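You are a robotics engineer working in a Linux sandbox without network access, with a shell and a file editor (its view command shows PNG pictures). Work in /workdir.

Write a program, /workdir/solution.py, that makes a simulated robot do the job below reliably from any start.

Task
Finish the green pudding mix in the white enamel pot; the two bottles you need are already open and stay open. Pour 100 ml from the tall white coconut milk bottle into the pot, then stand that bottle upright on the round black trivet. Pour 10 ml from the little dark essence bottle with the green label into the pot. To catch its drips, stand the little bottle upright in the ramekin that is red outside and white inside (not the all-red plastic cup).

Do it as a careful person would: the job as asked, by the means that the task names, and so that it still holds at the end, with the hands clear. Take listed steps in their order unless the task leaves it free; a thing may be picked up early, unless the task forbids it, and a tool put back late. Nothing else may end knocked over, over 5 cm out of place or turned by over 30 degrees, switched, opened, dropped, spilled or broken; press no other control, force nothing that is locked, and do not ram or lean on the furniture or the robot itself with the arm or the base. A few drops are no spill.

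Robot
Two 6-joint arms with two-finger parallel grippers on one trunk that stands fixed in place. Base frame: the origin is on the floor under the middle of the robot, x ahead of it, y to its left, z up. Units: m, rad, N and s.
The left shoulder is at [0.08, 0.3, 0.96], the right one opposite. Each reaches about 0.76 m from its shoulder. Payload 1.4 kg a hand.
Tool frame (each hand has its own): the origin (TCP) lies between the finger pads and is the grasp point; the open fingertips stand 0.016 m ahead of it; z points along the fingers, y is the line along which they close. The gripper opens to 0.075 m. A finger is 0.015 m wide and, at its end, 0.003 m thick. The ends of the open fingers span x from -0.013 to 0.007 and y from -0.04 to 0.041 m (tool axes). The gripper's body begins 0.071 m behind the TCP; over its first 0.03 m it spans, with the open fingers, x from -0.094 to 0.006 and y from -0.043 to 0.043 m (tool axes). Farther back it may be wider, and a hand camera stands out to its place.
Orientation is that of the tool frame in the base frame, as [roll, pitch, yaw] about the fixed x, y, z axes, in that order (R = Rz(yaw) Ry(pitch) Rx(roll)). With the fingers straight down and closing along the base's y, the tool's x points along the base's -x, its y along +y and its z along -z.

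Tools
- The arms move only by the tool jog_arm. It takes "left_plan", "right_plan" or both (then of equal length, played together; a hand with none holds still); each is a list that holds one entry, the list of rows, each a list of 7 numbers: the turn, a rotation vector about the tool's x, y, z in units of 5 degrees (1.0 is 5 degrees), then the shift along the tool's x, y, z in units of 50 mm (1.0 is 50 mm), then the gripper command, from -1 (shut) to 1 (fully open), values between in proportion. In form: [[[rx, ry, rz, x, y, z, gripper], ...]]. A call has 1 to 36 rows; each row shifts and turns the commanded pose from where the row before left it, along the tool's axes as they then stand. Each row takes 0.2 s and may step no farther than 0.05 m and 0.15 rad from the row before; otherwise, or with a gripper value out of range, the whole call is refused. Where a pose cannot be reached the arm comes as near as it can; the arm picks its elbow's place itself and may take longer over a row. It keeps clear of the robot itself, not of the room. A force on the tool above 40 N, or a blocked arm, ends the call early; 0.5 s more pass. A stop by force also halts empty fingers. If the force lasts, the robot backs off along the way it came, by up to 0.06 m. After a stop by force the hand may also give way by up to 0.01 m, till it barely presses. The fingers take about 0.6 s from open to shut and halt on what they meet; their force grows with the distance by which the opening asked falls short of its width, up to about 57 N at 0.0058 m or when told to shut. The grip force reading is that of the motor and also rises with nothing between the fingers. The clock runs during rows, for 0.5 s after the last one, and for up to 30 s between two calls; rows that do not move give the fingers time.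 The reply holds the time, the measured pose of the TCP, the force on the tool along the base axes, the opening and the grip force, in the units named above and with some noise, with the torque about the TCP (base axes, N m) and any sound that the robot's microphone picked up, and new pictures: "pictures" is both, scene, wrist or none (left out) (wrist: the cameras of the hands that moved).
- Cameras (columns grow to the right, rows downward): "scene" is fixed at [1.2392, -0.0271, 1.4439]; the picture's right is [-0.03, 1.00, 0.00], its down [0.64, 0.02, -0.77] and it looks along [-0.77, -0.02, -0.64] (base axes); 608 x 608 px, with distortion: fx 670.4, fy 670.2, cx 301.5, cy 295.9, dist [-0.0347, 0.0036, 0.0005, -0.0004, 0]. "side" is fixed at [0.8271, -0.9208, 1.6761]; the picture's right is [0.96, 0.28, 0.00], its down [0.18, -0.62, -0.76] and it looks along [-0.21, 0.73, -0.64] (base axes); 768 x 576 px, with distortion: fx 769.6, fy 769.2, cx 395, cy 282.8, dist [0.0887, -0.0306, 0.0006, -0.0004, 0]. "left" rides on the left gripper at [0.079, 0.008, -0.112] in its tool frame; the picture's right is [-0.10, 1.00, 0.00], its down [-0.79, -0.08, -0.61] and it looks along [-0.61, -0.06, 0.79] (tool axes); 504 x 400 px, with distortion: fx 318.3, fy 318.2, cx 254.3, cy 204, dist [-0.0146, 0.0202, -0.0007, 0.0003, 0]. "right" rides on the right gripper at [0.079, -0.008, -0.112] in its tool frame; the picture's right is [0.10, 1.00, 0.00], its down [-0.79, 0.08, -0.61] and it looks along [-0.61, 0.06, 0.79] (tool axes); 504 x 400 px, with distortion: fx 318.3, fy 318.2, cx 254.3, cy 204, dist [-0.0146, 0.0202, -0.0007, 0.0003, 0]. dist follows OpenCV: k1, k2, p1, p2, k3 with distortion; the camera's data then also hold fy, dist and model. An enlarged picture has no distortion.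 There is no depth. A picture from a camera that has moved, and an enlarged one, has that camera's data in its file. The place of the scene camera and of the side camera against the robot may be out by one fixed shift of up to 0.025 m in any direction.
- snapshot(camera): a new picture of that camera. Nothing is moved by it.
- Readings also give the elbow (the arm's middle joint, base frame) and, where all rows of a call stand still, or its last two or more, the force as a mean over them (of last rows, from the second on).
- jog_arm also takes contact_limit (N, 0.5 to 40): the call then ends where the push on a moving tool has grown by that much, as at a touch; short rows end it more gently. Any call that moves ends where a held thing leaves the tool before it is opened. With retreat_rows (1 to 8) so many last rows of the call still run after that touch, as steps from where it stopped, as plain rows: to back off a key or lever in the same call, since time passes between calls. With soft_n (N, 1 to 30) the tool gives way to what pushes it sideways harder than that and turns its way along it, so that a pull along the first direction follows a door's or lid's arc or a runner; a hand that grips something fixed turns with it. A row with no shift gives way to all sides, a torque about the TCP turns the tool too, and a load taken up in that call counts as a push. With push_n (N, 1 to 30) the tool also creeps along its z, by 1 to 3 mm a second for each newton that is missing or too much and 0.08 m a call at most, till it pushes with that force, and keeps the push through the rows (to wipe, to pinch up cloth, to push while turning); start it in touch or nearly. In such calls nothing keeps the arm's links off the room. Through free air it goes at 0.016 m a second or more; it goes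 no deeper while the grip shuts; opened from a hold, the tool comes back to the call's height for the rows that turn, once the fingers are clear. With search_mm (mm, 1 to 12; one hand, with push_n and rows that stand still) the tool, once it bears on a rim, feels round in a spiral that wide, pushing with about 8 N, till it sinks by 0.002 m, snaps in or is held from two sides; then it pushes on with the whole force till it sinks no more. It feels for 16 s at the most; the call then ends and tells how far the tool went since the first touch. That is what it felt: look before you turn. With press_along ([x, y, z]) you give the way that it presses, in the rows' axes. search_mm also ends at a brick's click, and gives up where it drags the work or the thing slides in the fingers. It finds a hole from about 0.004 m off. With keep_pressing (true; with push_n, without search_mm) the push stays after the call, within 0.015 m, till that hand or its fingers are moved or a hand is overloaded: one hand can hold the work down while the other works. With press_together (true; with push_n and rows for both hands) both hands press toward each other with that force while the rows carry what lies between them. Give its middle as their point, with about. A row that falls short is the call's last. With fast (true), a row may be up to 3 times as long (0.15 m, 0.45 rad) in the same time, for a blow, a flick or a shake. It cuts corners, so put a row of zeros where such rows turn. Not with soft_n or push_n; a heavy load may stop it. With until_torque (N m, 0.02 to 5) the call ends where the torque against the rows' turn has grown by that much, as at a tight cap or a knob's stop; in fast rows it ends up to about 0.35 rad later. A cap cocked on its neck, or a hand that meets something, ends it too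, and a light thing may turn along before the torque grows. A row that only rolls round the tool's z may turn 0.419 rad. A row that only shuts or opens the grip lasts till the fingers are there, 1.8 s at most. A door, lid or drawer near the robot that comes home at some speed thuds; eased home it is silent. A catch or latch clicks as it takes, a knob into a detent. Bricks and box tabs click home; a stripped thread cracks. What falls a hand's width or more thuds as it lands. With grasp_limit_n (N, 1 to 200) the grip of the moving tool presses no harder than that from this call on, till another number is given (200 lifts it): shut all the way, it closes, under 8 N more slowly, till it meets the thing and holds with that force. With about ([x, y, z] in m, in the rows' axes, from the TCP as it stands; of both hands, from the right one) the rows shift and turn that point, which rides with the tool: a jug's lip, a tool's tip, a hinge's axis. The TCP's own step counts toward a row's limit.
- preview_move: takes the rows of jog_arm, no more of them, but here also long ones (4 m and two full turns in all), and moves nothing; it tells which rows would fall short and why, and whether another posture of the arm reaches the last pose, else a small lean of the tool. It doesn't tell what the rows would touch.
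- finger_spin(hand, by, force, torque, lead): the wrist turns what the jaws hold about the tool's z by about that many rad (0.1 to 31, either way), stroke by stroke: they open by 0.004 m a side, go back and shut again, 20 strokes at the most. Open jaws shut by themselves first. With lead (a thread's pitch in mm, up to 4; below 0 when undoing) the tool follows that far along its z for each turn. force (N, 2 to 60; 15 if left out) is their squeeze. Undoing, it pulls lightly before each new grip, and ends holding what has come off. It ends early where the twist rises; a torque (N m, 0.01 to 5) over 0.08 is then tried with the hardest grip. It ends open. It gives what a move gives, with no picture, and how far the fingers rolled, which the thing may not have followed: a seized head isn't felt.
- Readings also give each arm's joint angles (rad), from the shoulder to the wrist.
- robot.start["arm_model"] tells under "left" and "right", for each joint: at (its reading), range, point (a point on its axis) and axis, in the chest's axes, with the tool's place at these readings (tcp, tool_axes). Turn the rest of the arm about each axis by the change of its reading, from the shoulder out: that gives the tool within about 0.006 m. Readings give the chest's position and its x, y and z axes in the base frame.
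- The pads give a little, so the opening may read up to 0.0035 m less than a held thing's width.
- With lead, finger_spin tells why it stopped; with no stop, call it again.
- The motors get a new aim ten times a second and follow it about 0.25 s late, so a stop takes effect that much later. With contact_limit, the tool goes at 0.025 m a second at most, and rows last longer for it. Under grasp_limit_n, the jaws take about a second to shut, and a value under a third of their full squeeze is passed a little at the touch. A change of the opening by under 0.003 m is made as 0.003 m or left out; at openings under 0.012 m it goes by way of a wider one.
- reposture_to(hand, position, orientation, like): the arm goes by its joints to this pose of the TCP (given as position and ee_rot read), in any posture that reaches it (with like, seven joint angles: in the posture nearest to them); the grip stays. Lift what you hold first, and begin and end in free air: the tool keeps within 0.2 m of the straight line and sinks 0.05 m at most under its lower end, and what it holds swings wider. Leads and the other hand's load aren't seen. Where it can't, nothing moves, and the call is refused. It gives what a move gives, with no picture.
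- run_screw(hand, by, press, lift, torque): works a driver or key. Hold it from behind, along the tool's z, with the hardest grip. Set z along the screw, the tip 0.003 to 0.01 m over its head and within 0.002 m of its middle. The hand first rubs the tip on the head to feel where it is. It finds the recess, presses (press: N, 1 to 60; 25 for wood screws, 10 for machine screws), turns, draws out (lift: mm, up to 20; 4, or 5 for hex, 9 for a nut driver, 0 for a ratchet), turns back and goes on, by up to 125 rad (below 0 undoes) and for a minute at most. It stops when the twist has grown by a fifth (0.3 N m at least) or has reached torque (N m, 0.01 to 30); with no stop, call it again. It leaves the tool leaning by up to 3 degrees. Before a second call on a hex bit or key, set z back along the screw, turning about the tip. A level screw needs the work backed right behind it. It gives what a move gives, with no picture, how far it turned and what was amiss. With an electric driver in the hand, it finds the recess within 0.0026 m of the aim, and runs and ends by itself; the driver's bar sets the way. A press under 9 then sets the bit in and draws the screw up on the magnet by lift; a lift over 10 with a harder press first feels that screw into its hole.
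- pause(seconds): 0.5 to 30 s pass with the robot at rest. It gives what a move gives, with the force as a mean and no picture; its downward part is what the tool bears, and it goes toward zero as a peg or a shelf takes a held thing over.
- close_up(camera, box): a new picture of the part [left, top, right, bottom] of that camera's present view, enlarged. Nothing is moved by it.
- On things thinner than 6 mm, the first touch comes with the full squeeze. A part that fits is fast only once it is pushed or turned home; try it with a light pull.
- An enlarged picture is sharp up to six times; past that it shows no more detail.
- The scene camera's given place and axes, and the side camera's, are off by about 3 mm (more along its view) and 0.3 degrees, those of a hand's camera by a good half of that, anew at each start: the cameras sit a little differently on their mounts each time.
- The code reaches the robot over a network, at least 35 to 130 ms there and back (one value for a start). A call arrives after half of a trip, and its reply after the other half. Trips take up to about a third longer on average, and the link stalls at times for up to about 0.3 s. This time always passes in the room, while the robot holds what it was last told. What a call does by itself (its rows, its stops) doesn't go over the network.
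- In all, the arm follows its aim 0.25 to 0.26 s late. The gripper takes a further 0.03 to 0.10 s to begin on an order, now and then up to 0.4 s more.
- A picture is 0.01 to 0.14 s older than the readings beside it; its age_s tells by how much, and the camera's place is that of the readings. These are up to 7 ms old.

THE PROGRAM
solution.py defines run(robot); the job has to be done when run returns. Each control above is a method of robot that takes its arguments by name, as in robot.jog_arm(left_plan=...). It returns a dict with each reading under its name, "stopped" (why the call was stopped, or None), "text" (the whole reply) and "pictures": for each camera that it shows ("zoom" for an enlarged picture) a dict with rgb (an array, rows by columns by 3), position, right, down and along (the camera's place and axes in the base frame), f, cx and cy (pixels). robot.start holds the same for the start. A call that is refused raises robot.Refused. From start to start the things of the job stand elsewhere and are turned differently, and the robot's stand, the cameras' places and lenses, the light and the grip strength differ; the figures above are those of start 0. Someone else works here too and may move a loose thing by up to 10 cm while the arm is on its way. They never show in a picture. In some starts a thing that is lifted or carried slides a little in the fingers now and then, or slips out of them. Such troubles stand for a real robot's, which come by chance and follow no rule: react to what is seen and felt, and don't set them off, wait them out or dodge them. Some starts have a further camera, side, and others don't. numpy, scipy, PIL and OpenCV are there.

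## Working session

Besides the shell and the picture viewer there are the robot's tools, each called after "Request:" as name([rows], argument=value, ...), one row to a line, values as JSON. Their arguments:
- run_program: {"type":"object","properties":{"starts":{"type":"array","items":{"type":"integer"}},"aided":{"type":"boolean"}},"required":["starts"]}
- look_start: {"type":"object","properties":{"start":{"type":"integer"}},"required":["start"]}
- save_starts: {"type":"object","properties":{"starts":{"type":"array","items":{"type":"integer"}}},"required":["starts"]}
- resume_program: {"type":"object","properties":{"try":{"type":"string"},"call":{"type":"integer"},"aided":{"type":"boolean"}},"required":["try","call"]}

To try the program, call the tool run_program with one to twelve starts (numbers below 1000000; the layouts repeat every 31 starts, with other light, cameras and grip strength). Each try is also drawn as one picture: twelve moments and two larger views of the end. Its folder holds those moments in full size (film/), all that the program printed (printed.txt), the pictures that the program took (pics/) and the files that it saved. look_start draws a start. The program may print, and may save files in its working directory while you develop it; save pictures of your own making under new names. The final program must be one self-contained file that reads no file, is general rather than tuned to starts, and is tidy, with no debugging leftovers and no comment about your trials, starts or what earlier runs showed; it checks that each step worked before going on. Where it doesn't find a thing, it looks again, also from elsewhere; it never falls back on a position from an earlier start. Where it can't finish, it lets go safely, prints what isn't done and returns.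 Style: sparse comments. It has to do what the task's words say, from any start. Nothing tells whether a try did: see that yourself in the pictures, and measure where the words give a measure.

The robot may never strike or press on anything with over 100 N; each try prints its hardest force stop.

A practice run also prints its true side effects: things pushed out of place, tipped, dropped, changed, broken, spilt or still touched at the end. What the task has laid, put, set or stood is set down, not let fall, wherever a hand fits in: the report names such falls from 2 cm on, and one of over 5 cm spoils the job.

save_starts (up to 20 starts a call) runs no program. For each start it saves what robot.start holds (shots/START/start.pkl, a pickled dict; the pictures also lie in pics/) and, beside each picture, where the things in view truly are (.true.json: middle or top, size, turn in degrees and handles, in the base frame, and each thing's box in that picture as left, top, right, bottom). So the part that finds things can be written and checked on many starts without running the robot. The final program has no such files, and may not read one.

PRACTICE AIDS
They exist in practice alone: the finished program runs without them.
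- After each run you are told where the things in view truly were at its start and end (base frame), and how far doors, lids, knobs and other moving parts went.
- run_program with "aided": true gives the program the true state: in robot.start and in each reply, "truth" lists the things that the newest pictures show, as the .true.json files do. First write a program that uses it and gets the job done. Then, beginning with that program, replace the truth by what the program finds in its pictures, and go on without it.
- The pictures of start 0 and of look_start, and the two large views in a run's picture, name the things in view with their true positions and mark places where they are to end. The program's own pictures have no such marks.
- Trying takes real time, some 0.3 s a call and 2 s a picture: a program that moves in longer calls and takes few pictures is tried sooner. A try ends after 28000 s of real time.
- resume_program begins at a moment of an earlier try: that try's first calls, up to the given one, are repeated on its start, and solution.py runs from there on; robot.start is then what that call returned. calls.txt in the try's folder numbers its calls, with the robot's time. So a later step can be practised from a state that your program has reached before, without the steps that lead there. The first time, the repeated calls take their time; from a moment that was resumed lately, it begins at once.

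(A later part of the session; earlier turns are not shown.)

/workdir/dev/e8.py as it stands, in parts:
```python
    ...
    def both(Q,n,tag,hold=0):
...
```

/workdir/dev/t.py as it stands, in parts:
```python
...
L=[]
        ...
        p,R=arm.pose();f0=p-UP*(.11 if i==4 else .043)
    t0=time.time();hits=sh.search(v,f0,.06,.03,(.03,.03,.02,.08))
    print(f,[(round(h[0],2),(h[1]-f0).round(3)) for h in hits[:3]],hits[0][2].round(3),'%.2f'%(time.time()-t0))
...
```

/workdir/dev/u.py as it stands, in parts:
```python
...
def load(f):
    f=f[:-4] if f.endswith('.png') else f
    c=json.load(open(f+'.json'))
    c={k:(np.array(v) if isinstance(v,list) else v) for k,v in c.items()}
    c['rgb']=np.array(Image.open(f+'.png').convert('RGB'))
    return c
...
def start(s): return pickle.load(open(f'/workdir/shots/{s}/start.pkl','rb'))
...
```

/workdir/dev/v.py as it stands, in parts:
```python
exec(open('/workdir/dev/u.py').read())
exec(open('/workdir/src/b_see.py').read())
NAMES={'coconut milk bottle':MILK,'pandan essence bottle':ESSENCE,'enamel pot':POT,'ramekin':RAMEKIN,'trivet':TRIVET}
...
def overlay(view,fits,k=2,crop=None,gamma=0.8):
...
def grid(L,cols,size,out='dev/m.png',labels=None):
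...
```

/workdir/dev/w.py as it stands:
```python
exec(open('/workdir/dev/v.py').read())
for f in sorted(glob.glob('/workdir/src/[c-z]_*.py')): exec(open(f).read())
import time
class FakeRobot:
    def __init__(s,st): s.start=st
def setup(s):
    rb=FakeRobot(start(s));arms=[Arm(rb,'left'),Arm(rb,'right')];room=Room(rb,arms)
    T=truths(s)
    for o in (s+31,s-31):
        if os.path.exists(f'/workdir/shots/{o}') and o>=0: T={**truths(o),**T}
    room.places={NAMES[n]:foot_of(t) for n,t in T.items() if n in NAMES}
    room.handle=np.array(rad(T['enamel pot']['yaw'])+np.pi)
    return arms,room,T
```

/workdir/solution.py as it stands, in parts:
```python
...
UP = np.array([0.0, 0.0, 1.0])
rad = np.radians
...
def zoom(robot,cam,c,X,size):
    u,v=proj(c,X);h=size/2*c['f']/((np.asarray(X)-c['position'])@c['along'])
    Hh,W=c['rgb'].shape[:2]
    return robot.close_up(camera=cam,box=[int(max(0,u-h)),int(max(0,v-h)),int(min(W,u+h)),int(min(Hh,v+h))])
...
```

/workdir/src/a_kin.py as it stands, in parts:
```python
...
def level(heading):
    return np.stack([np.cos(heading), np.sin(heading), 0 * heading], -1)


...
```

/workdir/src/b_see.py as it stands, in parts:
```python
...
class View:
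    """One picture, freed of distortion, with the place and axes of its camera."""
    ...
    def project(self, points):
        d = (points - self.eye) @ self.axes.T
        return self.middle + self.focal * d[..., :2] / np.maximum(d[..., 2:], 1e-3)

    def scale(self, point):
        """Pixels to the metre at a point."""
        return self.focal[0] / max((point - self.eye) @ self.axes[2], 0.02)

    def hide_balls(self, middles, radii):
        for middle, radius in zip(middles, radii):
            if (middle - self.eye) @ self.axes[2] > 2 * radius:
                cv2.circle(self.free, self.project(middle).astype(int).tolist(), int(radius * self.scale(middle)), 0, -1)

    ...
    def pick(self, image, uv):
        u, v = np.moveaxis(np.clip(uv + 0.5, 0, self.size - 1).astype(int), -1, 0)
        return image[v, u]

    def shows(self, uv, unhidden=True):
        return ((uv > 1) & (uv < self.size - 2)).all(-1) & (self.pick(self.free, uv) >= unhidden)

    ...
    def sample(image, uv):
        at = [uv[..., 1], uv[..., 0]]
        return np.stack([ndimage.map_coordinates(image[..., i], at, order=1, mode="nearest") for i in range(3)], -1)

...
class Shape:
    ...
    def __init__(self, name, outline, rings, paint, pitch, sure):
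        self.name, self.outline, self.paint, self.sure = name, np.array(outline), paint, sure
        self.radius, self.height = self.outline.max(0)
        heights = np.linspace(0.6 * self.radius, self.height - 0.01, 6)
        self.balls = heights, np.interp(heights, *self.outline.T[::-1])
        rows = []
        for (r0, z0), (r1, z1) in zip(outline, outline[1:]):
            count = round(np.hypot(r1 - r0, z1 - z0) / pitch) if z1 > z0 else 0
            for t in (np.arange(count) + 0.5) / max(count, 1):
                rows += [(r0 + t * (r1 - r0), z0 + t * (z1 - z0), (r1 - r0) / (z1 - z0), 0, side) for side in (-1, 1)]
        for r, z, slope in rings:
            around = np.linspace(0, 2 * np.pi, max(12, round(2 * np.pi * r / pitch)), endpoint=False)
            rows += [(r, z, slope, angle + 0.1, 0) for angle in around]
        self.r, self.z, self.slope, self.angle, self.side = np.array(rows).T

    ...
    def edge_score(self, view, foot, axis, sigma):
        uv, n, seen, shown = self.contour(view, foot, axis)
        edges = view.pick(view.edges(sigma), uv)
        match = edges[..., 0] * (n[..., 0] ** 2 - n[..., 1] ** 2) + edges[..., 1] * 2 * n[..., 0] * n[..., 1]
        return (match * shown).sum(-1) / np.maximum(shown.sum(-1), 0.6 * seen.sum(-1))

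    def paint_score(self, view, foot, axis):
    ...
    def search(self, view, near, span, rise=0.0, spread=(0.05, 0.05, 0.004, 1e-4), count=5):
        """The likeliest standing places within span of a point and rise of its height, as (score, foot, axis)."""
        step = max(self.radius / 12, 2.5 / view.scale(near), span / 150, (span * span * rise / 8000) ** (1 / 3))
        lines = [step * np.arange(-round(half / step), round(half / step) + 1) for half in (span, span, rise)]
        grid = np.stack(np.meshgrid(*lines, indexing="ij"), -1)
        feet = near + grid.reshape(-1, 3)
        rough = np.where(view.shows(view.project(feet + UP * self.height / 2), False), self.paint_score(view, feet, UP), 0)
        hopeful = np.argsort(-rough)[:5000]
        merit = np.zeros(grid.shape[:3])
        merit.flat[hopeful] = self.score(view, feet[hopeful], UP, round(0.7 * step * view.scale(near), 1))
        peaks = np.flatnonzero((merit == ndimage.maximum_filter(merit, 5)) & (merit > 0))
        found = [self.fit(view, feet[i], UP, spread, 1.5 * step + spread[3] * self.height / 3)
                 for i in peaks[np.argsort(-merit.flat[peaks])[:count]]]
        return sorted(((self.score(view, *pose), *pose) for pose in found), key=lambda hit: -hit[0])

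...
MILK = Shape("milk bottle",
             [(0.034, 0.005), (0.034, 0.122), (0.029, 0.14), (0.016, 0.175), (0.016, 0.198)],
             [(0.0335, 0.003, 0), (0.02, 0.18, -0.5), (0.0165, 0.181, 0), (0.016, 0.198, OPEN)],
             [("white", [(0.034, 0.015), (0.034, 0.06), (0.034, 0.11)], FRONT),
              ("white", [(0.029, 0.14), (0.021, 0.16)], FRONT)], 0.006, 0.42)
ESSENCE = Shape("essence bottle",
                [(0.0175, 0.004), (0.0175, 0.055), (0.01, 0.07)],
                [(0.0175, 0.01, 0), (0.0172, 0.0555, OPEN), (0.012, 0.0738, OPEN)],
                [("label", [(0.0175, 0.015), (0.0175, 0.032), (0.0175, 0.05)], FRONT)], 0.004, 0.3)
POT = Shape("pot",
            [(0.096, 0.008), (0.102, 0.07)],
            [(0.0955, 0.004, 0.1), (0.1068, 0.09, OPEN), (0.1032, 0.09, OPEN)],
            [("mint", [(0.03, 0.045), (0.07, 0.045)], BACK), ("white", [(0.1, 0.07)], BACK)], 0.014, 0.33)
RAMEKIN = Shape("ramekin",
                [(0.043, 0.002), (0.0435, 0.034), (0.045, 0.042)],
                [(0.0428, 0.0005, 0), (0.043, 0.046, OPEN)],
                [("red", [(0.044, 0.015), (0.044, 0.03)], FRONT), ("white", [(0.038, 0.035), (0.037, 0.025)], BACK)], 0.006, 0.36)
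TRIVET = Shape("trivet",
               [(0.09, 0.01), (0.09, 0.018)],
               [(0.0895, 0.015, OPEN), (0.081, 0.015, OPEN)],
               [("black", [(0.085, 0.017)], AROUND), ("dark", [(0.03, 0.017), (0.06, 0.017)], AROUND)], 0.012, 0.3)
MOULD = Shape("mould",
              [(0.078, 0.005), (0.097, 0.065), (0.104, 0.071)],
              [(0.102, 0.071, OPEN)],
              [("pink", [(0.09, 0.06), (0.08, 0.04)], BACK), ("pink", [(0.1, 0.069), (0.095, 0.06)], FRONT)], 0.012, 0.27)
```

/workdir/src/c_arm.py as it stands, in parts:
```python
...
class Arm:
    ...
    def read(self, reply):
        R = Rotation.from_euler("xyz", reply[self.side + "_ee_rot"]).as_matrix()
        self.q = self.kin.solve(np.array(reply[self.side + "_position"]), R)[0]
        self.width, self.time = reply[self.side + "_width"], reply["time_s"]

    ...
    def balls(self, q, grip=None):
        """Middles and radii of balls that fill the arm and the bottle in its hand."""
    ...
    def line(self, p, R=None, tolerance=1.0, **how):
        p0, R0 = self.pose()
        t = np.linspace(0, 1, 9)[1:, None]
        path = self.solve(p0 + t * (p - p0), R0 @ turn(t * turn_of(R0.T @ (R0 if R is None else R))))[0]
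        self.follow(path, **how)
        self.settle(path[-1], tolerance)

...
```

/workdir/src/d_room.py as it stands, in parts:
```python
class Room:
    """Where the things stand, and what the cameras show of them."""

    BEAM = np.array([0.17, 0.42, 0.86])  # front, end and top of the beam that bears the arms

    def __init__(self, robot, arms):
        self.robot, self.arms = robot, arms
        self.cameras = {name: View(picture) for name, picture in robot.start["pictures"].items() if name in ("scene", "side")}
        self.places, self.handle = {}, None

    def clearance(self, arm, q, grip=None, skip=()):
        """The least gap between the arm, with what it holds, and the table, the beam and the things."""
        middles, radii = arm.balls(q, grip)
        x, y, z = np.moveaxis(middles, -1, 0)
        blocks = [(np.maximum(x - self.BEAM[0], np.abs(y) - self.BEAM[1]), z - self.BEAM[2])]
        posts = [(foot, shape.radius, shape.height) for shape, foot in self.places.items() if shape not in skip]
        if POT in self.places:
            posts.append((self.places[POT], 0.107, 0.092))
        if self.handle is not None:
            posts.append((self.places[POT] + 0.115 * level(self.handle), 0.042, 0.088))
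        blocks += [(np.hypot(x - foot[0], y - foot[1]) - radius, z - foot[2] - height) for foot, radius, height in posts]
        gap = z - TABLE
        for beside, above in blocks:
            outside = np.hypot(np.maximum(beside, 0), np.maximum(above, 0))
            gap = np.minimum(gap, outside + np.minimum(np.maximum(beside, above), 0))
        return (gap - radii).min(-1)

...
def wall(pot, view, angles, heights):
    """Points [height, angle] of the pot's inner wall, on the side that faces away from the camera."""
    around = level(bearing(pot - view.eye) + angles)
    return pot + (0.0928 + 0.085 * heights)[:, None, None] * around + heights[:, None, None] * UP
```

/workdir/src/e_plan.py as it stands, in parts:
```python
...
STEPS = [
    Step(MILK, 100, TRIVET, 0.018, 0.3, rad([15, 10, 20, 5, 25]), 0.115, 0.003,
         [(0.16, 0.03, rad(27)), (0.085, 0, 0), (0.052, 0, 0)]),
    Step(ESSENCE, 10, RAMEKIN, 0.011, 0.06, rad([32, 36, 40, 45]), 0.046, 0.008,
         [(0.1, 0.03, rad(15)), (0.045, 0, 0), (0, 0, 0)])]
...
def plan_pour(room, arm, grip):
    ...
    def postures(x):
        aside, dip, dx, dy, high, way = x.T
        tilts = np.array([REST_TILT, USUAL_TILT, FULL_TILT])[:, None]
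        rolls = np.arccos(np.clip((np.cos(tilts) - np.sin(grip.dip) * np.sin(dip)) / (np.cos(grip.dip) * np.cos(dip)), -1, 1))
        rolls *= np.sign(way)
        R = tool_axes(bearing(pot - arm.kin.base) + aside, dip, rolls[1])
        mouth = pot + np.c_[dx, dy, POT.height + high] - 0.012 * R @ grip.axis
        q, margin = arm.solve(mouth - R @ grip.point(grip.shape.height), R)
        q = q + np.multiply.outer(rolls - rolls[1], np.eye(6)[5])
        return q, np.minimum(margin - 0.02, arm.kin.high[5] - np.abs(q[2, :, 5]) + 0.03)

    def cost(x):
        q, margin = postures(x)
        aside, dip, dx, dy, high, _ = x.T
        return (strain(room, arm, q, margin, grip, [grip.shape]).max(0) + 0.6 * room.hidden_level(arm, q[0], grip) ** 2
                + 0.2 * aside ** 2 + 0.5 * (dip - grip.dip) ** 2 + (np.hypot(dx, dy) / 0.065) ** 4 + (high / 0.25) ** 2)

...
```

```bash
cd /workdir && python - <<'E'
s=open('dev/t.py').read()
s=s[:s.index('    t0=time.time()')]+'''    if i not in (4,7): f0=f0+([0,0.003,0.012] if i<5 else [0,-.01,.018])
    hits=sh.search(v,f0,.012,.01,(.015,.015,.01,.06))
    print(f,[(round(h[0],2),round(sh.edge_score(v,*h[1:],.8),2),round(sh.paint_score(v,*h[1:]),2),(h[1]-f0).round(3)) for h in hits[:2]],hits[0][2].round(3))
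    v.rgb[v.free==0]+=(40,0,0);v.rgb=v.rgb.clip(0,255)
    L.append(overlay(v,[(sh,*hits[0][1:])],k=1))
Image.fromarray(np.vstack([np.hstack(L[:4]),np.hstack(L[4:])])).save('dev/m.png')
'''
open('dev/t.py','w').write(s)
E
python dev/t.py | sed 's/np.float64//g;s/array//g'
```

```text
004_start0/pics/002_right [((0.52), (0.61), np.float32(0.8), ([ 0.001,  0.   , -0.002]))] [-0.006  0.01   1.   ]
004_start0/pics/003_right [((0.48), (0.63), np.float32(0.71), ([-0.   ,  0.001, -0.003])), ((0.23), (0.31), np.float32(0.7), ([-0.007, -0.   ,  0.01 ]))] [-0.006 -0.001  1.   ]
004_start0/pics/004_right [((0.42), (0.62), np.float32(0.61), ([-0.004,  0.001, -0.004])), ((0.35), (0.55), np.float32(0.55), ([0.011, 0.01 , 0.003]))] [0.003 0.001 1.   ]
004_start0/pics/007_right [((0.39), (0.59), np.float32(0.58), ([-0.003,  0.001, -0.005])), ((0.3), (0.5), np.float32(0.49), ([0.01 , 0.009, 0.004]))] [-0.006 -0.002  1.   ]
005_start0/pics/010_right [((0.11), (0.19), np.float32(0.45), ([-0.006,  0.005,  0.009])), ((0.11), (0.22), np.float32(0.35), ([0.007, 0.002, 0.014]))] [ 0.043 -0.029  0.999]
007_start14/pics/007_left [((0.53), (0.54), np.float32(0.98), ([ 0.002, -0.001,  0.002])), ((0.52), (0.53), np.float32(0.98), ([ 0.002, -0.001,  0.002]))] [0.006 0.013 1.   ]
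007_start14/pics/010_left [((0.54), (0.59), np.float32(0.89), ([-0.003,  0.001, -0.001])), ((0.54), (0.59), np.float32(0.88), ([-0.003,  0.001, -0.001]))] [-0.006 -0.002  1.   ]
007_start14/pics/012_left [((0.31), (0.37), np.float32(0.8), ([ 0.009, -0.001,  0.011])), ((0.21), (0.29), np.float32(0.65), ([-0.005,  0.005, -0.002]))] [-0.03   0.019  0.999]
```

View /workdir/dev/m.png

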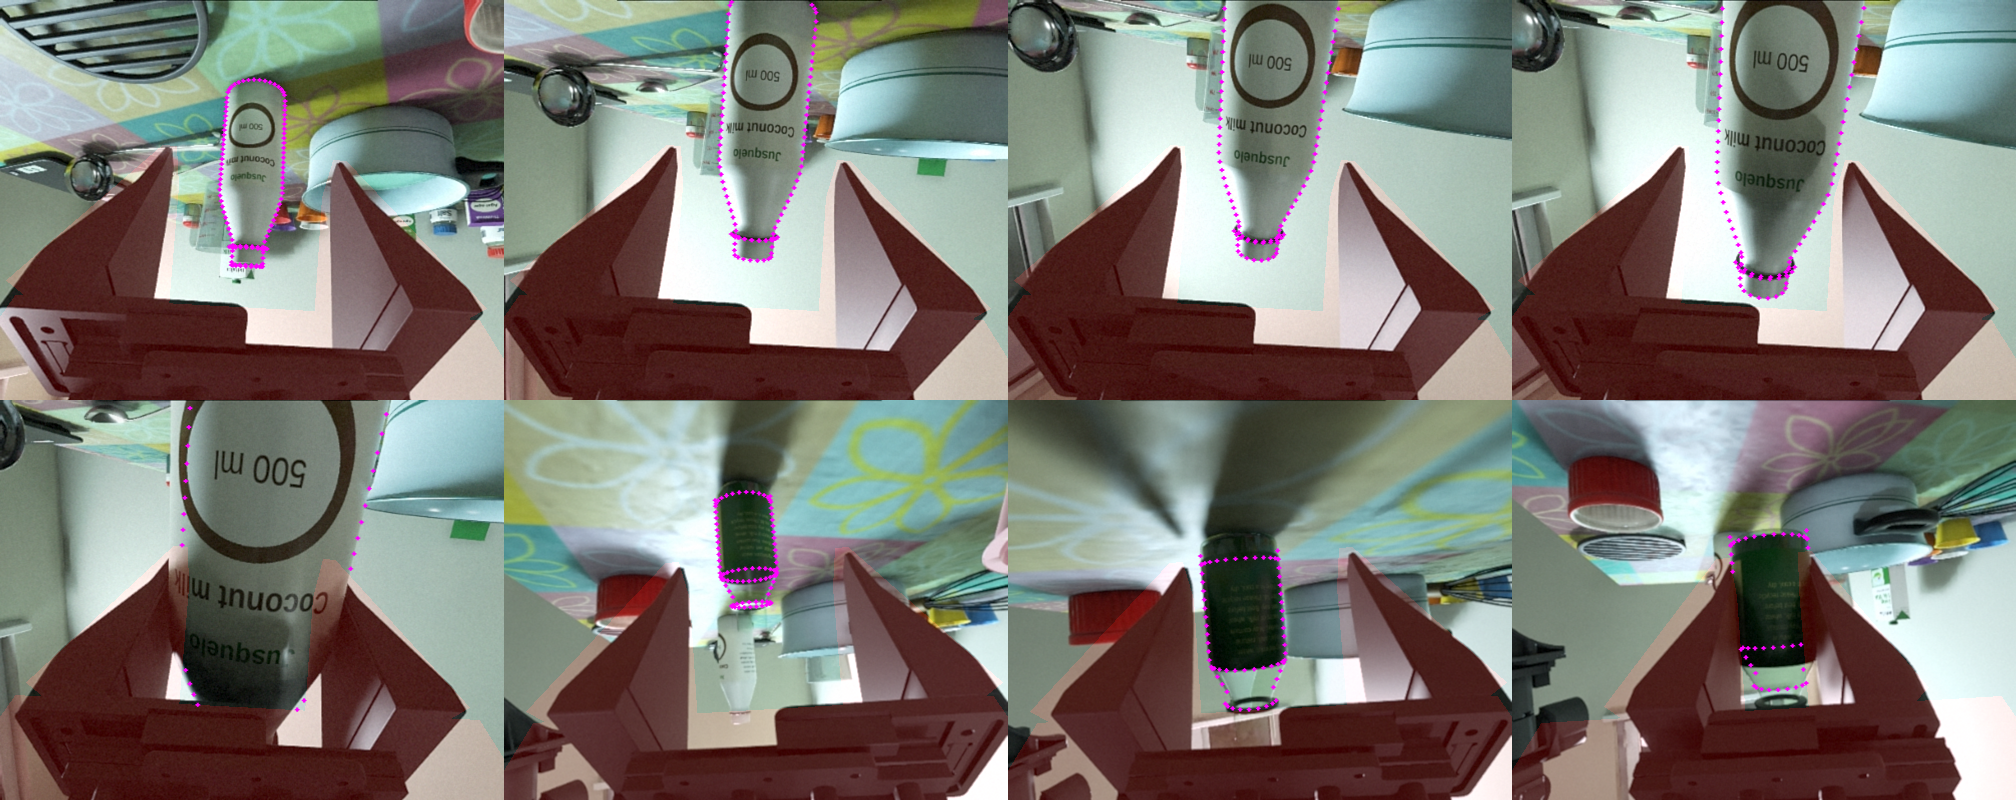

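```bash
cd /workdir && python - <<'E'
s=open('src/b_see.py').read()
s=s.replace('rise / 8000','rise / 1500')
s=s.replace('[(0.0175, 0.01, 0), (0.0172','[(0.0168, 0.001, 0), (0.0175, 0.01, 0), (0.0172')
open('src/b_see.py','w').write(s)
s=open('src/d_room.py').read()
s=s.replace('''    def clearance(self''','''    def view(self, camera, middle=None, size=None, detail=np.inf):
        """A new picture from a fixed camera, or a close-up of so wide a field, with the arms blanked out."""
        whole = self.cameras[camera]
        if middle is None:
            picture, shrink = self.robot.snapshot(camera=camera)["pictures"][camera], 1.0
        else:
            width = int(np.clip(size * whole.scale(middle), 60, whole.size.min()))
            corner = np.clip(whole.project(middle) - width / 2, 0, whole.size - width).astype(int).tolist()
            picture = self.robot.close_up(camera=camera, box=corner + [at + width for at in corner])["pictures"]["zoom"]
            shrink = detail * whole.focal[0] / (picture["f"] * whole.scale(middle))
        view = View(picture, whole.eye - picture["position"], shrink)
        for arm in self.arms:
            middles, radii = arm.balls(arm.q, arm.grip)
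            view.hide_balls(middles, radii + 0.008)
        return view

    def shift(self, by):
        """Moves the fixed cameras, and so all that they have shown."""
        for view in self.cameras.values():
            view.eye = view.eye + by
        self.places = {shape: foot + by for shape, foot in self.places.items()}

    def inspect(self, shape, foot, doubt=0.004):
        """Score and foot of a thing in the close-up of each fixed camera that has it in its field."""
        seen, middle = {}, foot + UP * shape.height / 2
        for camera, whole in self.cameras.items():
            if whole.shows(whole.project(middle)):
                view = self.view(camera, middle, 2 * max(shape.radius, shape.height / 2) + 0.08, 1000 + 4 / shape.pitch)
                hits = shape.search(view, foot, 0.01 + doubt, 0.0, (0.03, 0.03, doubt, 1e-4), 3)
                if hits and hits[0][0] > 0.5 * shape.sure:
                    seen[camera] = hits[0][:2]
        return seen

    def candidates(self, shape, views):
        """Places where the thing may stand, best first; one that two views agree on counts for both."""
        known = shape in self.places
        near, span = (self.places[shape], 0.15) if known else (self.MIDDLE, 0.48)
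        hits = [[hit for hit in shape.search(view, near, span, spread=(0.05, 0.05, 0.004 if known else 0.012, 1e-4))
                 if self.vacant(shape, hit[1])] for view in views]
        places = []
        for _, foot, _ in sorted(sum(hits, []), key=lambda hit: -hit[0]):
            if all(norm(foot - other) > 0.02 for _, other in places):
                places.append((sum(max([hit[0] for hit in some if norm(hit[1] - foot) < 0.02], default=0) for some in hits), foot))
        return sorted(places, key=lambda place: -place[0])

    def vacant(self, shape, foot):
        taken = [(at, other.radius) for other, at in self.places.items() if other is not shape and {shape, other} not in PAIRS]
        return all(norm((foot - at)[:2]) > 0.8 * radius for at, radius in taken + self.mistakes.get(shape, []))

    def find(self, shape, views):
        """Confirms or corrects the place of a thing, and tells whether it was seen."""
        best = shape.sure, None
        for score, foot in self.candidates(shape, views)[:3]:
            if score < 0.55 * shape.sure or best[0] > 1.6 * shape.sure:
                break
            if best[1] is None and shape in self.places and norm((foot - self.places[shape])[:2]) < 0.008:
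                return True
            seen = self.inspect(shape, foot).values()
            if seen:
                scores, feet = map(np.array, zip(*seen))
                scores = scores * (norm(feet - feet[scores.argmax()], axis=1) < 0.03)
                if scores.sum() > best[0]:
                    best = scores.sum(), scores ** 2 @ feet / (scores @ scores)
        if best[1] is not None:
            self.places[shape] = np.r_[best[1][:2], self.places[shape][2] if shape in self.places else TABLE]
            if shape is POT:
                self.find_handle(views)
        return best[1] is not None

    def find_handle(self, views):
        angles = rad(np.arange(0, 360, 5))
        outline = [(0.146, 0), (0.142, 9), (0.142, -9), (0.13, 17), (0.13, -17), (0.115, 20), (0.115, -20)]
        points = self.places[POT] + 0.082 * UP + np.array([r * level(angles + rad(a)) for r, a in outline])
        dark, count = 0.0, 1e-9
        for view in views:
            uv = view.project(points)
            dark = dark + np.where(view.shows(uv), view.pick(view.colours()["dark"], uv), 0.4).sum(0)
        self.handle = angles[dark.argmax()]

    def update(self, shapes=None):
        """Looks for things with the fixed cameras, by default for all that stand, and returns those seen."""
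        held = [arm.grip.shape for arm in self.arms if arm.grip]
        views = [self.view(camera) for camera in self.cameras]
        return [shape for shape in shapes or THINGS if shape not in held and self.find(shape, views)]

    def level_cameras(self):
        """Takes out the cameras' offsets in height and from each other, by the pot's known size."""
        feet = {camera: foot for camera, (score, foot) in self.inspect(POT, self.places[POT], 0.025).items() if score > POT.sure}
        if feet:
            mean = np.mean(list(feet.values()), 0)
            self.places[POT] = np.r_[mean[:2], TABLE]
            for camera, view in self.cameras.items():
                view.eye = view.eye + self.places[POT] - feet.get(camera, mean)

    def clearance(self''')
s=s.replace('''        self.places, self.handle = {}, None''','''        self.places, self.mistakes, self.handle = {}, {}, None''')
s=s.replace('''the arms

    def __init__''','''the arms
    MIDDLE = np.array([0.55, 0.05, TABLE])

    def __init__''')
s=s.replace("gap = z - TABLE\n","gap = z - TABLE + 0.008\n").replace("dark, count = 0.0, 1e-9","dark = 0.0")
open('src/d_room.py','w').write(s)
s=open('src/b_see.py').read()
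s=s.replace("self.name, self.outline, self.paint, self.sure = name, np.array(outline), paint, sure","self.name, self.outline, self.paint, self.pitch, self.sure = name, np.array(outline), paint, pitch, sure")
s+='''THINGS = [POT, MILK, RAMEKIN, TRIVET, MOULD, ESSENCE]
PAIRS = [{MILK, TRIVET}, {ESSENCE, RAMEKIN}]
'''
open('src/b_see.py','w').write(s)
s=open('src/e_plan.py').read()
s=s.replace("rad([32, 36, 40, 45])","rad([30, 34, 38, 44])").replace("rad([15, 10, 20, 5, 25])","rad([15, 10, 20, 5, 25])")
s=s.replace("- 0.012 * R @ grip.axis","- 0.015 * R @ grip.axis").replace("(np.hypot(dx, dy) / 0.065) ** 4","(np.hypot(dx, dy) / 0.07) ** 4")
open('src/e_plan.py','w').write(s)
E
cat > src/f_gauge.py <<'E'


class Gauge:
    """Measures what has come into the pot by how far the edge of the mix has climbed its far wall."""

    PITCH = 0.0001
    HEIGHTS = np.arange(0.028, 0.068, PITCH)
    ANGLES = rad(np.arange(-54, 54, 0.25))
    BAND = np.hanning(41)
    ML_PER_METRE = 1e6 * np.pi * 0.0967 ** 2

    def __init__(self, room):
        self.room, self.pot = room, room.places[POT]
        self.marks = {}
        for camera in room.cameras:
            slopes, shown = self.strip(camera)
            step = ndimage.gaussian_filter(slopes[..., 2] - slopes[..., 1], (1, 3))
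            rows = 35 + step[:, 35:-90].argmax(1)
            self.marks[camera] = [(i, row, slopes[i, row - 20:row + 21]) for i, row in enumerate(rows) if shown[i, row - 20:row + 60].all()]

    def strip(self, camera):
        """How the colours change up the wall, [sector, height, colour], and where the wall is in sight."""
        whole = self.room.cameras[camera]
        points = wall(self.pot, whole, self.ANGLES, self.HEIGHTS).swapaxes(0, 1)
        view = self.room.view(camera, points.mean((0, 1)), 0.17)
        uv = view.project(points)
        sectors = (-1, 12, len(self.HEIGHTS))
        colours = view.sample(view.log, uv).reshape(*sectors, 3).mean(1)
        return ndimage.gaussian_filter1d(colours, 2, 1, order=1), view.shows(uv).reshape(sectors).all(1)

    def rises(self):
        """For each sector of the wall: the rise of the edge, and how sharply it shows."""
        shifts, matches = np.arange(-12, 70), []
        for camera, marks in self.marks.items():
            slopes = self.strip(camera)[0] if marks else None
            for sector, row, mark in marks:
                windows = slopes[sector][(row + shifts)[:, None] + np.arange(-20, 21)]
                product = (windows * mark).sum(-1) @ self.BAND
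                matches.append(product / np.sqrt((windows ** 2).sum(-1) @ self.BAND * ((mark ** 2).sum(-1) @ self.BAND) + 1e-18))
        matches = np.array(matches).reshape(-1, len(shifts))
        common = np.clip((np.maximum(matches, 0) ** 4).sum(0).argmax(), 5, len(shifts) - 6)
        best = common - 4 + matches[:, common - 4:common + 5].argmax(1)
        a, b, c = (matches[np.arange(len(best)), best + i] for i in (-1, 0, 1))
        bend = np.maximum(2 * b - a - c, 1e-9)
        weight = np.where((b > 0.8) & (b >= np.maximum(a, c)), bend / (1.005 - b), 0)
        return (shifts[best] + np.clip((c - a) / (2 * bend), -1, 1)) * self.PITCH, weight

    def read(self):
        """Millilitres added since the gauge was set, and their doubt."""
        rises, weights = self.rises()
        if (weights > 0).sum() < 5:
            return 0.0, np.inf
        amounts, order = rises * self.ML_PER_METRE, np.argsort(rises)
        amount = amounts[order[np.searchsorted(np.cumsum(weights[order]), weights.sum() / 2)]]
        for _ in range(5):
            scatter = 0.3 + np.average(np.abs(amounts - amount), weights=weights)
            trust = weights / (1 + ((amounts - amount) / (2 * scatter)) ** 2)
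            amount = np.average(amounts, weights=trust)
        return amount, 1.25 * scatter * norm(trust) / trust.sum()
E
cat > dev/t.py <<'E'
exec(open('/workdir/dev/w.py').read())
old=pickle.load(open('dev/fits.pkl','rb'))
class R:
    def view(s,*a): return View(load(s.f))
for run,st,ns in (('006_start0',0,(21,23,37,42,50,56,61,64,70,75,78,84,89,92,96)),('007_start14',14,(18,26,34,43,51,60))):
    r=R();r.f=f'runs/{run}/pics/{ns[0]:03d}_zoom';v=r.view();r.cameras={'scene':v}
    r.places={POT:POT.search(v,old[st,'scene']['pot']*[1,1,0]+TABLE*UP,0.03,0,(.05,.05,.02,1e-4),2)[0][1]}
    g=Gauge(r);print([m[1] for m in g.marks['scene']])
    for n in ns:
        r.f=f'runs/{run}/pics/{n:03d}_zoom';x,w=g.rises()
        print(n,'%.2f %.2f'%g.read(),(w>0).sum(),(x*g.ML_PER_METRE)[::3].round(1),w[::6].round(1))
E
python dev/t.py
```

```text
[np.int64(151), np.int64(152), np.int64(153), np.int64(154), np.int64(155), np.int64(155), np.int64(156), np.int64(156), np.int64(157), np.int64(157), np.int64(158), np.int64(158), np.int64(159), np.int64(159), np.int64(159), np.int64(159), np.int64(159), np.int64(160), np.int64(160), np.int64(160), np.int64(160), np.int64(160), np.int64(160), np.int64(160), np.int64(160), np.int64(160), np.int64(160), np.int64(160), np.int64(160), np.int64(160), np.int64(160), np.int64(159), np.int64(159)]
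21 -0.01 0.09 33 [-0.   0.   0.  -0.1 -0.1 -0.   0.  -0.1 -0.  -0.   0. ] [ 1.3  2.   3.1  2.7  6.4 14.1]
23 0.14 0.24 33 [ 1.  -2.4 -1.9 -0.8 -1.1  0.6  0.9 -1.2 -0.3  0.7  0.1] [0.9 0.6 1.  1.5 3.8 9.7]
37 -0.02 0.27 33 [-0.6 -0.1  0.3 -4.1 -1.2  0.8 -0.5 -0.2  0.7 -0.3 -0. ] [ 1.1  1.3  0.8  1.3  2.8 13. ]
42 0.00 inf 4 [60.6 55.8 85.2 55.8 75.4 65.7 55.8 85.2 64.6 85.2 59.9] [0. 0. 0. 0. 0. 0.]
50 0.50 0.77 30 [ 11.5   8.5  10.2 -14.7   0.4   6.   -2.6  -0.9   0.7   1.5   1. ] [0.3 0.3 0.1 0.3 0.4 4.6]
56 54.41 2.07 14 [46.2 41.1 44.8 63.6 57.8 46.8 53.9 55.5 47.3 70.5 61.7] [0.2 0.1 0.1 0.  0.1 0. ]
61 68.26 2.13 11 [58.2 55.8 55.8 77.  72.2 58.9 64.4 71.2 62.9 84.7 73.6] [0.2 0.  0.1 0.  0.1 0. ]
64 30.52 1.15 27 [30.1 16.5 26.3 28.9 31.8 27.1 14.7 14.7 17.6 32.1 25.3] [0.5 0.6 1.1 0.  0.2 0.5]
70 81.99 2.19 12 [70.8 67.6 70.7 87.8 85.3 73.2 80.9 83.3 80.6 96.9 96.9] [0.2 0.1 0.1 0.  0.1 0. ]
75 92.59 2.16 12 [ 82.4  79.3  79.7  99.1  97.9  84.7  88.8  92.7  86.5 107.7 102. ] [0.2 0.  0.1 0.  0.1 0. ]
78 73.12 2.03 13 [64.3 59.5 66.3 76.2 82.5 70.5 58.8 72.8 75.3 58.8 58.8] [0.4 0.2 0.1 0.  0.  0. ]
84 110.15 1.81 10 [ 97.5  96.9  97.8 116.4 112.2 101.5 108.1 109.4 103.7 123.3 117.4] [0.  0.  0.1 0.  0.1 0. ]
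89 110.44 2.24 12 [ 99.6  96.9  99.6 118.3 115.7 103.  108.4 111.9 105.  125.1 119. ] [0.2 0.1 0.1 0.  0.1 0. ]
92 91.08 3.04 13 [ 85.   79.4  83.8  99.  104.4  91.1  79.3  97.3  85.4  79.3  79.3] [0.4 0.2 0.1 0.  0.1 0. ]
96 90.15 3.17 12 [ 84.4  79.3  83.7  98.8 103.9  90.5  79.3  98.5  84.2  81.2  79.3] [0.4 0.2 0.1 0.  0.1 0. ]
[np.int64(78), np.int64(142), np.int64(300), np.int64(226), np.int64(196), np.int64(54), np.int64(55), np.int64(57), np.int64(58), np.int64(60), np.int64(61), np.int64(59), np.int64(177), np.int64(178), np.int64(201), np.int64(199), np.int64(225), np.int64(224), np.int64(35), np.int64(35), np.int64(36), np.int64(36), np.int64(59), np.int64(196), np.int64(195), np.int64(194), np.int64(194), np.int64(195), np.int64(74), np.int64(76), np.int64(77), np.int64(124), np.int64(126), np.int64(129), np.int64(131)]
18 0.01 0.09 35 [ 0.   0.  -0.   0.   0.   0.   0.1 -0.  -0.   0.  -0.   0. ] [ 7.8  0.9  6.   5.7 10.5  1.7]
26 -0.19 1.40 16 [  3.7  -9.5   2.1   1.6 -14.7   3.8 -14.7  13.  -14.7  14.7   0.5  -3.3] [0.  0.3 0.  0.  0.  1.5]
34 0.07 1.13 15 [-17.6 -17.6   2.6   2.3 -17.6 -17.6 -17.6 -17.6 -17.6  -9.3  -1.1   1. ] [0.  0.1 0.  0.  0.  1.1]
43 -0.92 0.84 10 [ 14.7  10.5   3.7  -1.  -14.7 -14.6 -14.7 -14.7  14.7   4.   -1.6  -5.3] [0.  0.1 0.  0.  0.  0.9]
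51 0.88 0.86 14 [-11.8 -11.8   3.2   1.   11.4  17.6 -11.8 -11.8   8.1  17.6   0.    0.5] [0.  0.1 0.  0.  0.8 1.2]
60 16.68 1.13 12 [29.4  2.2  0.  15.  28.3  0.   0.   0.  29.4 29.4 19.4 14.9] [0. 0. 0. 0. 0. 1.]
```

```bash
cd /workdir && cat > dev/plot.py <<'E'
import numpy as np, cv2
COL=[(230,60,60),(40,160,40),(50,80,230),(200,130,0),(160,0,160),(0,160,160),(0,0,0),(130,130,130),(255,120,180),(120,200,0)]
def plot(curves,w=450,h=330,title='',labels=None,ylim=None,dots=False):
    im=np.full((h,w,3),255,np.uint8);X=np.concatenate([c[0] for c in curves]);Y=np.concatenate([c[1] for c in curves]);Y=Y[np.isfinite(Y)]
    x0,x1=X.min(),X.max();y0,y1=ylim or (Y.min(),Y.max());y1+=1e-9
    f=lambda x,y:np.c_[38+(np.asarray(x)-x0)/(x1-x0)*(w-45),h-18-(np.clip(np.nan_to_num(y),y0,y1)-y0)/(y1-y0)*(h-36)]
    for t in np.linspace(0,1,6):
        p=f([x0+t*(x1-x0)],[y0+t*(y1-y0)])[0].astype(int).tolist();cv2.line(im,(p[0],18),(p[0],h-18),(225,225,225));cv2.line(im,(38,p[1]),(w-7,p[1]),(225,225,225))
        cv2.putText(im,'%.3g'%(x0+t*(x1-x0)),(p[0]-14,h-4),0,.35,(0,0,0));cv2.putText(im,'%.3g'%(y0+t*(y1-y0)),(0,p[1]+3),0,.35,(0,0,0))
    for i,(x,y) in enumerate(curves):
        P=(f(x,y)*16).astype(np.int32)
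        if dots:
            for p in P[np.isfinite(y)]: cv2.circle(im,p.tolist(),36,COL[i%10],-1,cv2.LINE_AA,4)
        else: cv2.polylines(im,[P],False,COL[i%10],1,cv2.LINE_AA,4)
        if labels: cv2.putText(im,str(labels[i]),(42,30+12*i),0,.38,COL[i%10])
    cv2.putText(im,title,(42,12),0,.45,(0,0,0));return im
E
cat > dev/t.py <<'E'
exec(open('/workdir/dev/w.py').read())
from plot import plot
old=pickle.load(open('dev/fits.pkl','rb'))
rows=[];S=[]
for run,st,ns in (('006_start0',0,(21,37,50,64,78,96,56)),('007_start14',14,(18,26,34,43,51,60))):
    v=View(load(f'runs/{run}/pics/{ns[0]:03d}_zoom'))
    pot=POT.search(v,old[st,'scene']['pot']*[1,1,0]+TABLE*UP,0.03,0,(.05,.05,.02,1e-4),2)[0][1]
    z=np.arange(.036,.054,.0001);C=[]
    for n in ns:
        v=View(load(f'runs/{run}/pics/{n:03d}_zoom'))
        C.append(v.sample(v.log,v.project(wall(pot,v,rad(np.arange(-5,25,.25)),z))).mean(1))
        if st==14: S.append(v.sample(v.rgb,v.project(wall(pot,v,rad(np.arange(-56,56,.25)),z[::-1]))))
    rows.append(np.hstack([plot([(z*1000,c@np.array(k)) for c in C],title=t,labels=ns) for t,k in(('R',(1,0,0)),('G',(0,1,0)),('B-G',(0,-1,1)),('R-G',(1,-1,0)))]))
S=np.vstack([np.hstack(S[:3]),np.hstack(S[3:])]).astype(np.uint8)
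Image.fromarray(np.vstack(rows+[np.pad(S,((0,0),(0,1800-S.shape[1]),(0,0)))])).save('dev/m.png')
E
python dev/t.py
```

```text
(no output)
```

View /workdir/dev/m.png

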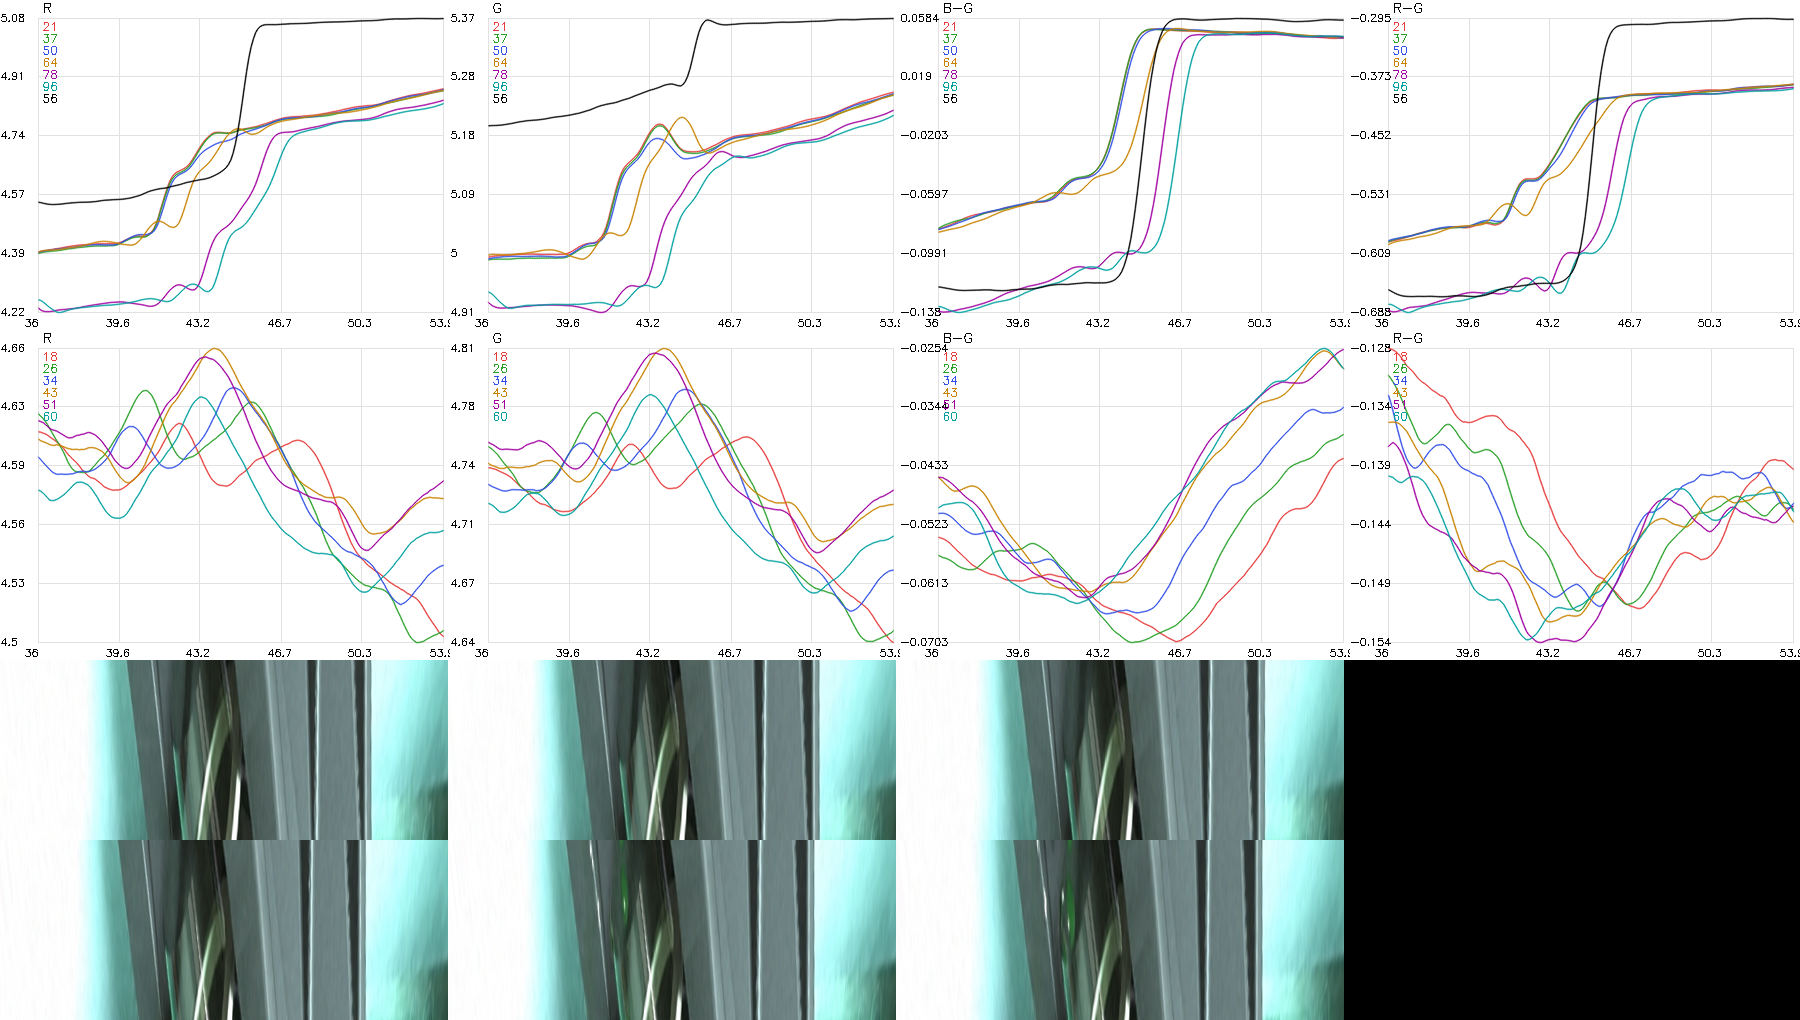

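```bash
cd /workdir && cat > dev/t.py <<'E'
exec(open('/workdir/dev/w.py').read())
L=[start(14)['pictures']['scene']['rgb'],load('runs/007_start14/pics/018_zoom')['rgb'],load('runs/007_start14/pics/060_zoom')['rgb'],load('runs/006_start0/pics/064_zoom')['rgb'],load('runs/006_start0/pics/078_zoom')['rgb']]
grid(L,5,380)
for s in (0,2,3,7,9,11,13,18,20,26):
    o=[]
    for ci,c in enumerate(('scene','side')):
        w=View(start(s)['pictures'][c])
        for k in (1,2,4,5):
            z=View(load(f'runs/008_start{s}/pics/{k+5*ci:03d}_zoom'))
            u=np.stack(np.meshgrid(np.arange(20,z.size[0]-20,10),np.arange(20,z.size[1]-20,10)),-1)
            X=z.eye+np.concatenate([(u-z.middle)/z.focal,np.ones(u.shape[:2]+(1,))],-1)@z.axes
            o.append('%d/%d'%(z.rgb[20:-20,20:-20].mean(),w.sample(w.rgb,w.project(X)).mean()))
        o.append('[%d]'%w.rgb.mean())
    print(s,*o)
E
python dev/t.py
```

```text
0 104/114 80/86 117/123 90/93 [97] 114/110 86/81 116/112 78/74 [90]
2 99/108 84/83 106/108 79/82 [92] 113/108 89/82 95/91 121/114 [84]
3 109/113 87/86 111/106 74/69 [92] 98/95 82/79 101/98 94/96 [81]
7 109/131 59/58 104/94 74/63 [79] 121/109 105/84 128/111 75/60 [95]
9 116/121 78/79 125/131 86/85 [93] 115/119 104/109 108/112 97/102 [98]
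11 99/104 80/79 112/117 66/69 [91] 121/134 86/95 112/123 103/114 [104]
13 118/128 88/94 127/133 80/86 [98] 130/147 74/85 111/124 103/119 [108]
18 115/128 105/109 127/131 84/106 [103] 101/106 69/72 99/102 60/62 [86]
20 103/101 80/78 100/98 82/81 [89] 86/96 71/83 89/100 80/91 [90]
26 129/150 95/108 97/104 99/110 [91] 99/103 85/89 95/100 89/93 [94]
```

View /workdir/dev/m.png

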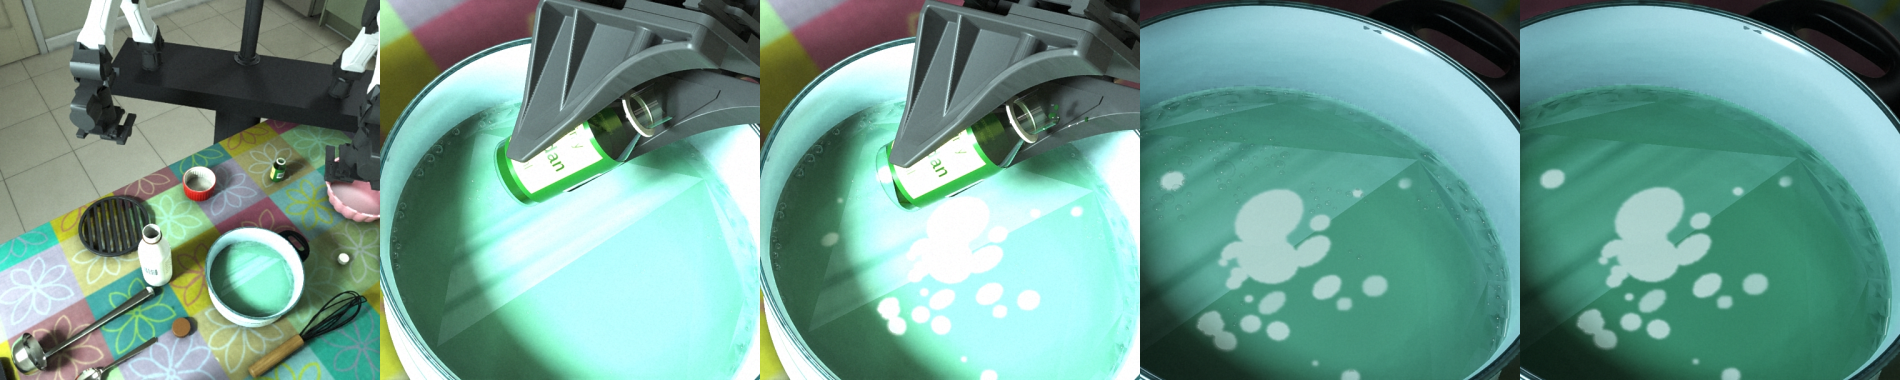

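```bash
cd /workdir && cat > dev/t.py <<'E'
exec(open('/workdir/dev/w.py').read())
for run,s in(('007_start14',14),('007_start0',0),('006_start0',0),('005_start0',0),('004_start0',0)):
    st=start(s);o=[]
    for f in sorted(glob.glob(f'runs/{run}/pics/*zoom.png'))[:22]:
        z=View(load(f));c=min(st['pictures'],key=lambda c:norm(st['pictures'][c]['position']-z.eye))
        if norm(st['pictures'][c]['position']-z.eye)>.01: o.append(f[-12:-9]+'w');continue
        w=View(st['pictures'][c])
        u=np.stack(np.meshgrid(np.arange(20,z.size[0]-20,10),np.arange(20,z.size[1]-20,10)),-1)
        X=z.eye+np.concatenate([(u-z.middle)/z.focal,np.ones(u.shape[:2]+(1,))],-1)@z.axes
        a=z.sample(z.rgb,u*1.).mean(-1);b=w.sample(w.rgb,w.project(X)).mean(-1)
        o.append('%s%s %d x%.2f z%.1f'%(f[-12:-9],c[:2],a.mean(),np.median(a/(b+1)),z.focal[0]/w.focal[0]))
    print(run,' | '.join(o))
E
python dev/t.py; cat runs/007_start14/pics/018_zoom.json; grep -n "zoom\|close_up" runs/007_start14/solution.py | tail -8
```

```text
007_start14 002sc 117 x1.41 z2.4 | 005sc 120 x1.44 z2.3 | 018sc 158 x1.09 z4.4 | 026sc 158 x1.09 z4.4 | 034sc 158 x1.09 z4.4 | 037sc 149 x1.16 z3.9 | 043sc 158 x1.09 z4.4 | 051sc 158 x1.09 z4.4 | 060sc 158 x1.09 z4.4
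007_start0 002sc 86 x1.40 z2.5 | 005sc 85 x1.42 z2.4 | 018sc 148 x1.09 z3.6 | 026sc 149 x1.10 z3.6 | 034sc 149 x1.10 z3.6 | 037sc 124 x1.10 z3.4 | 043sc 148 x1.10 z3.6 | 051sc 148 x1.10 z3.6 | 060sc 148 x1.10 z3.6
006_start0 021sc 125 x0.71 z4.5 | 022w | 023sc 125 x0.71 z4.5 | 024w | 029sc 124 x0.71 z4.5 | 030w | 033sc 123 x0.70 z4.5 | 034w | 037sc 123 x0.70 z4.5 | 038w | 042sc 125 x0.72 z4.5 | 043w | 047sc 124 x0.70 z4.5 | 048w | 050sc 124 x0.70 z4.5 | 051w | 056sc 135 x0.77 z4.5 | 057w | 061sc 134 x0.77 z4.5 | 062w | 064sc 130 x0.73 z4.5 | 066w
005_start0 012sc 113 x0.91 z2.7 | 017sc 100 x0.86 z2.2 | 022sc 98 x0.85 z2.2 | 026sc 97 x0.85 z2.2 | 031sc 97 x0.85 z2.2 | 036sc 97 x0.85 z2.2 | 040sc 96 x0.85 z2.2 | 045sc 96 x0.85 z2.2 | 050sc 95 x0.85 z2.2 | 054sc 95 x0.84 z2.2 | 060sc 120 x0.90 z2.7
004_start0 001si 78 x1.46 z2.2 | 005si 96 x1.17 z2.1 | 006sc 93 x1.16 z2.0
{"position": [1.0767, 0.0654, 1.6057], "right": [-0.2254, 0.9743, 0.0], "down": [0.775, 0.1793, -0.606], "along": [-0.5904, -0.1366, -0.7955], "f": 2606.1, "cx": -133.1, "cy": -236.6, "age_s": 0.105}139:def zoom(robot,cam,c,X,size):
142:    return robot.close_up(camera=cam,box=[int(max(0,u-h)),int(max(0,v-h)),int(min(W,u+h)),int(min(Hh,v+h))])
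179:        zoom(robot,'scene',sc,l.p-0.09*l.R[:,2]-0.02*l.R[:,0],0.3);wall('zoom')
198:        a=zoom(robot,'scene',sc,pot+0.03*unit((pot-sc['position'])*[1,1,0])-0.04*UP,0.2)
204:        if th in (88,): zoom(robot,'scene',sc,l.p,0.2);wall('during')
```

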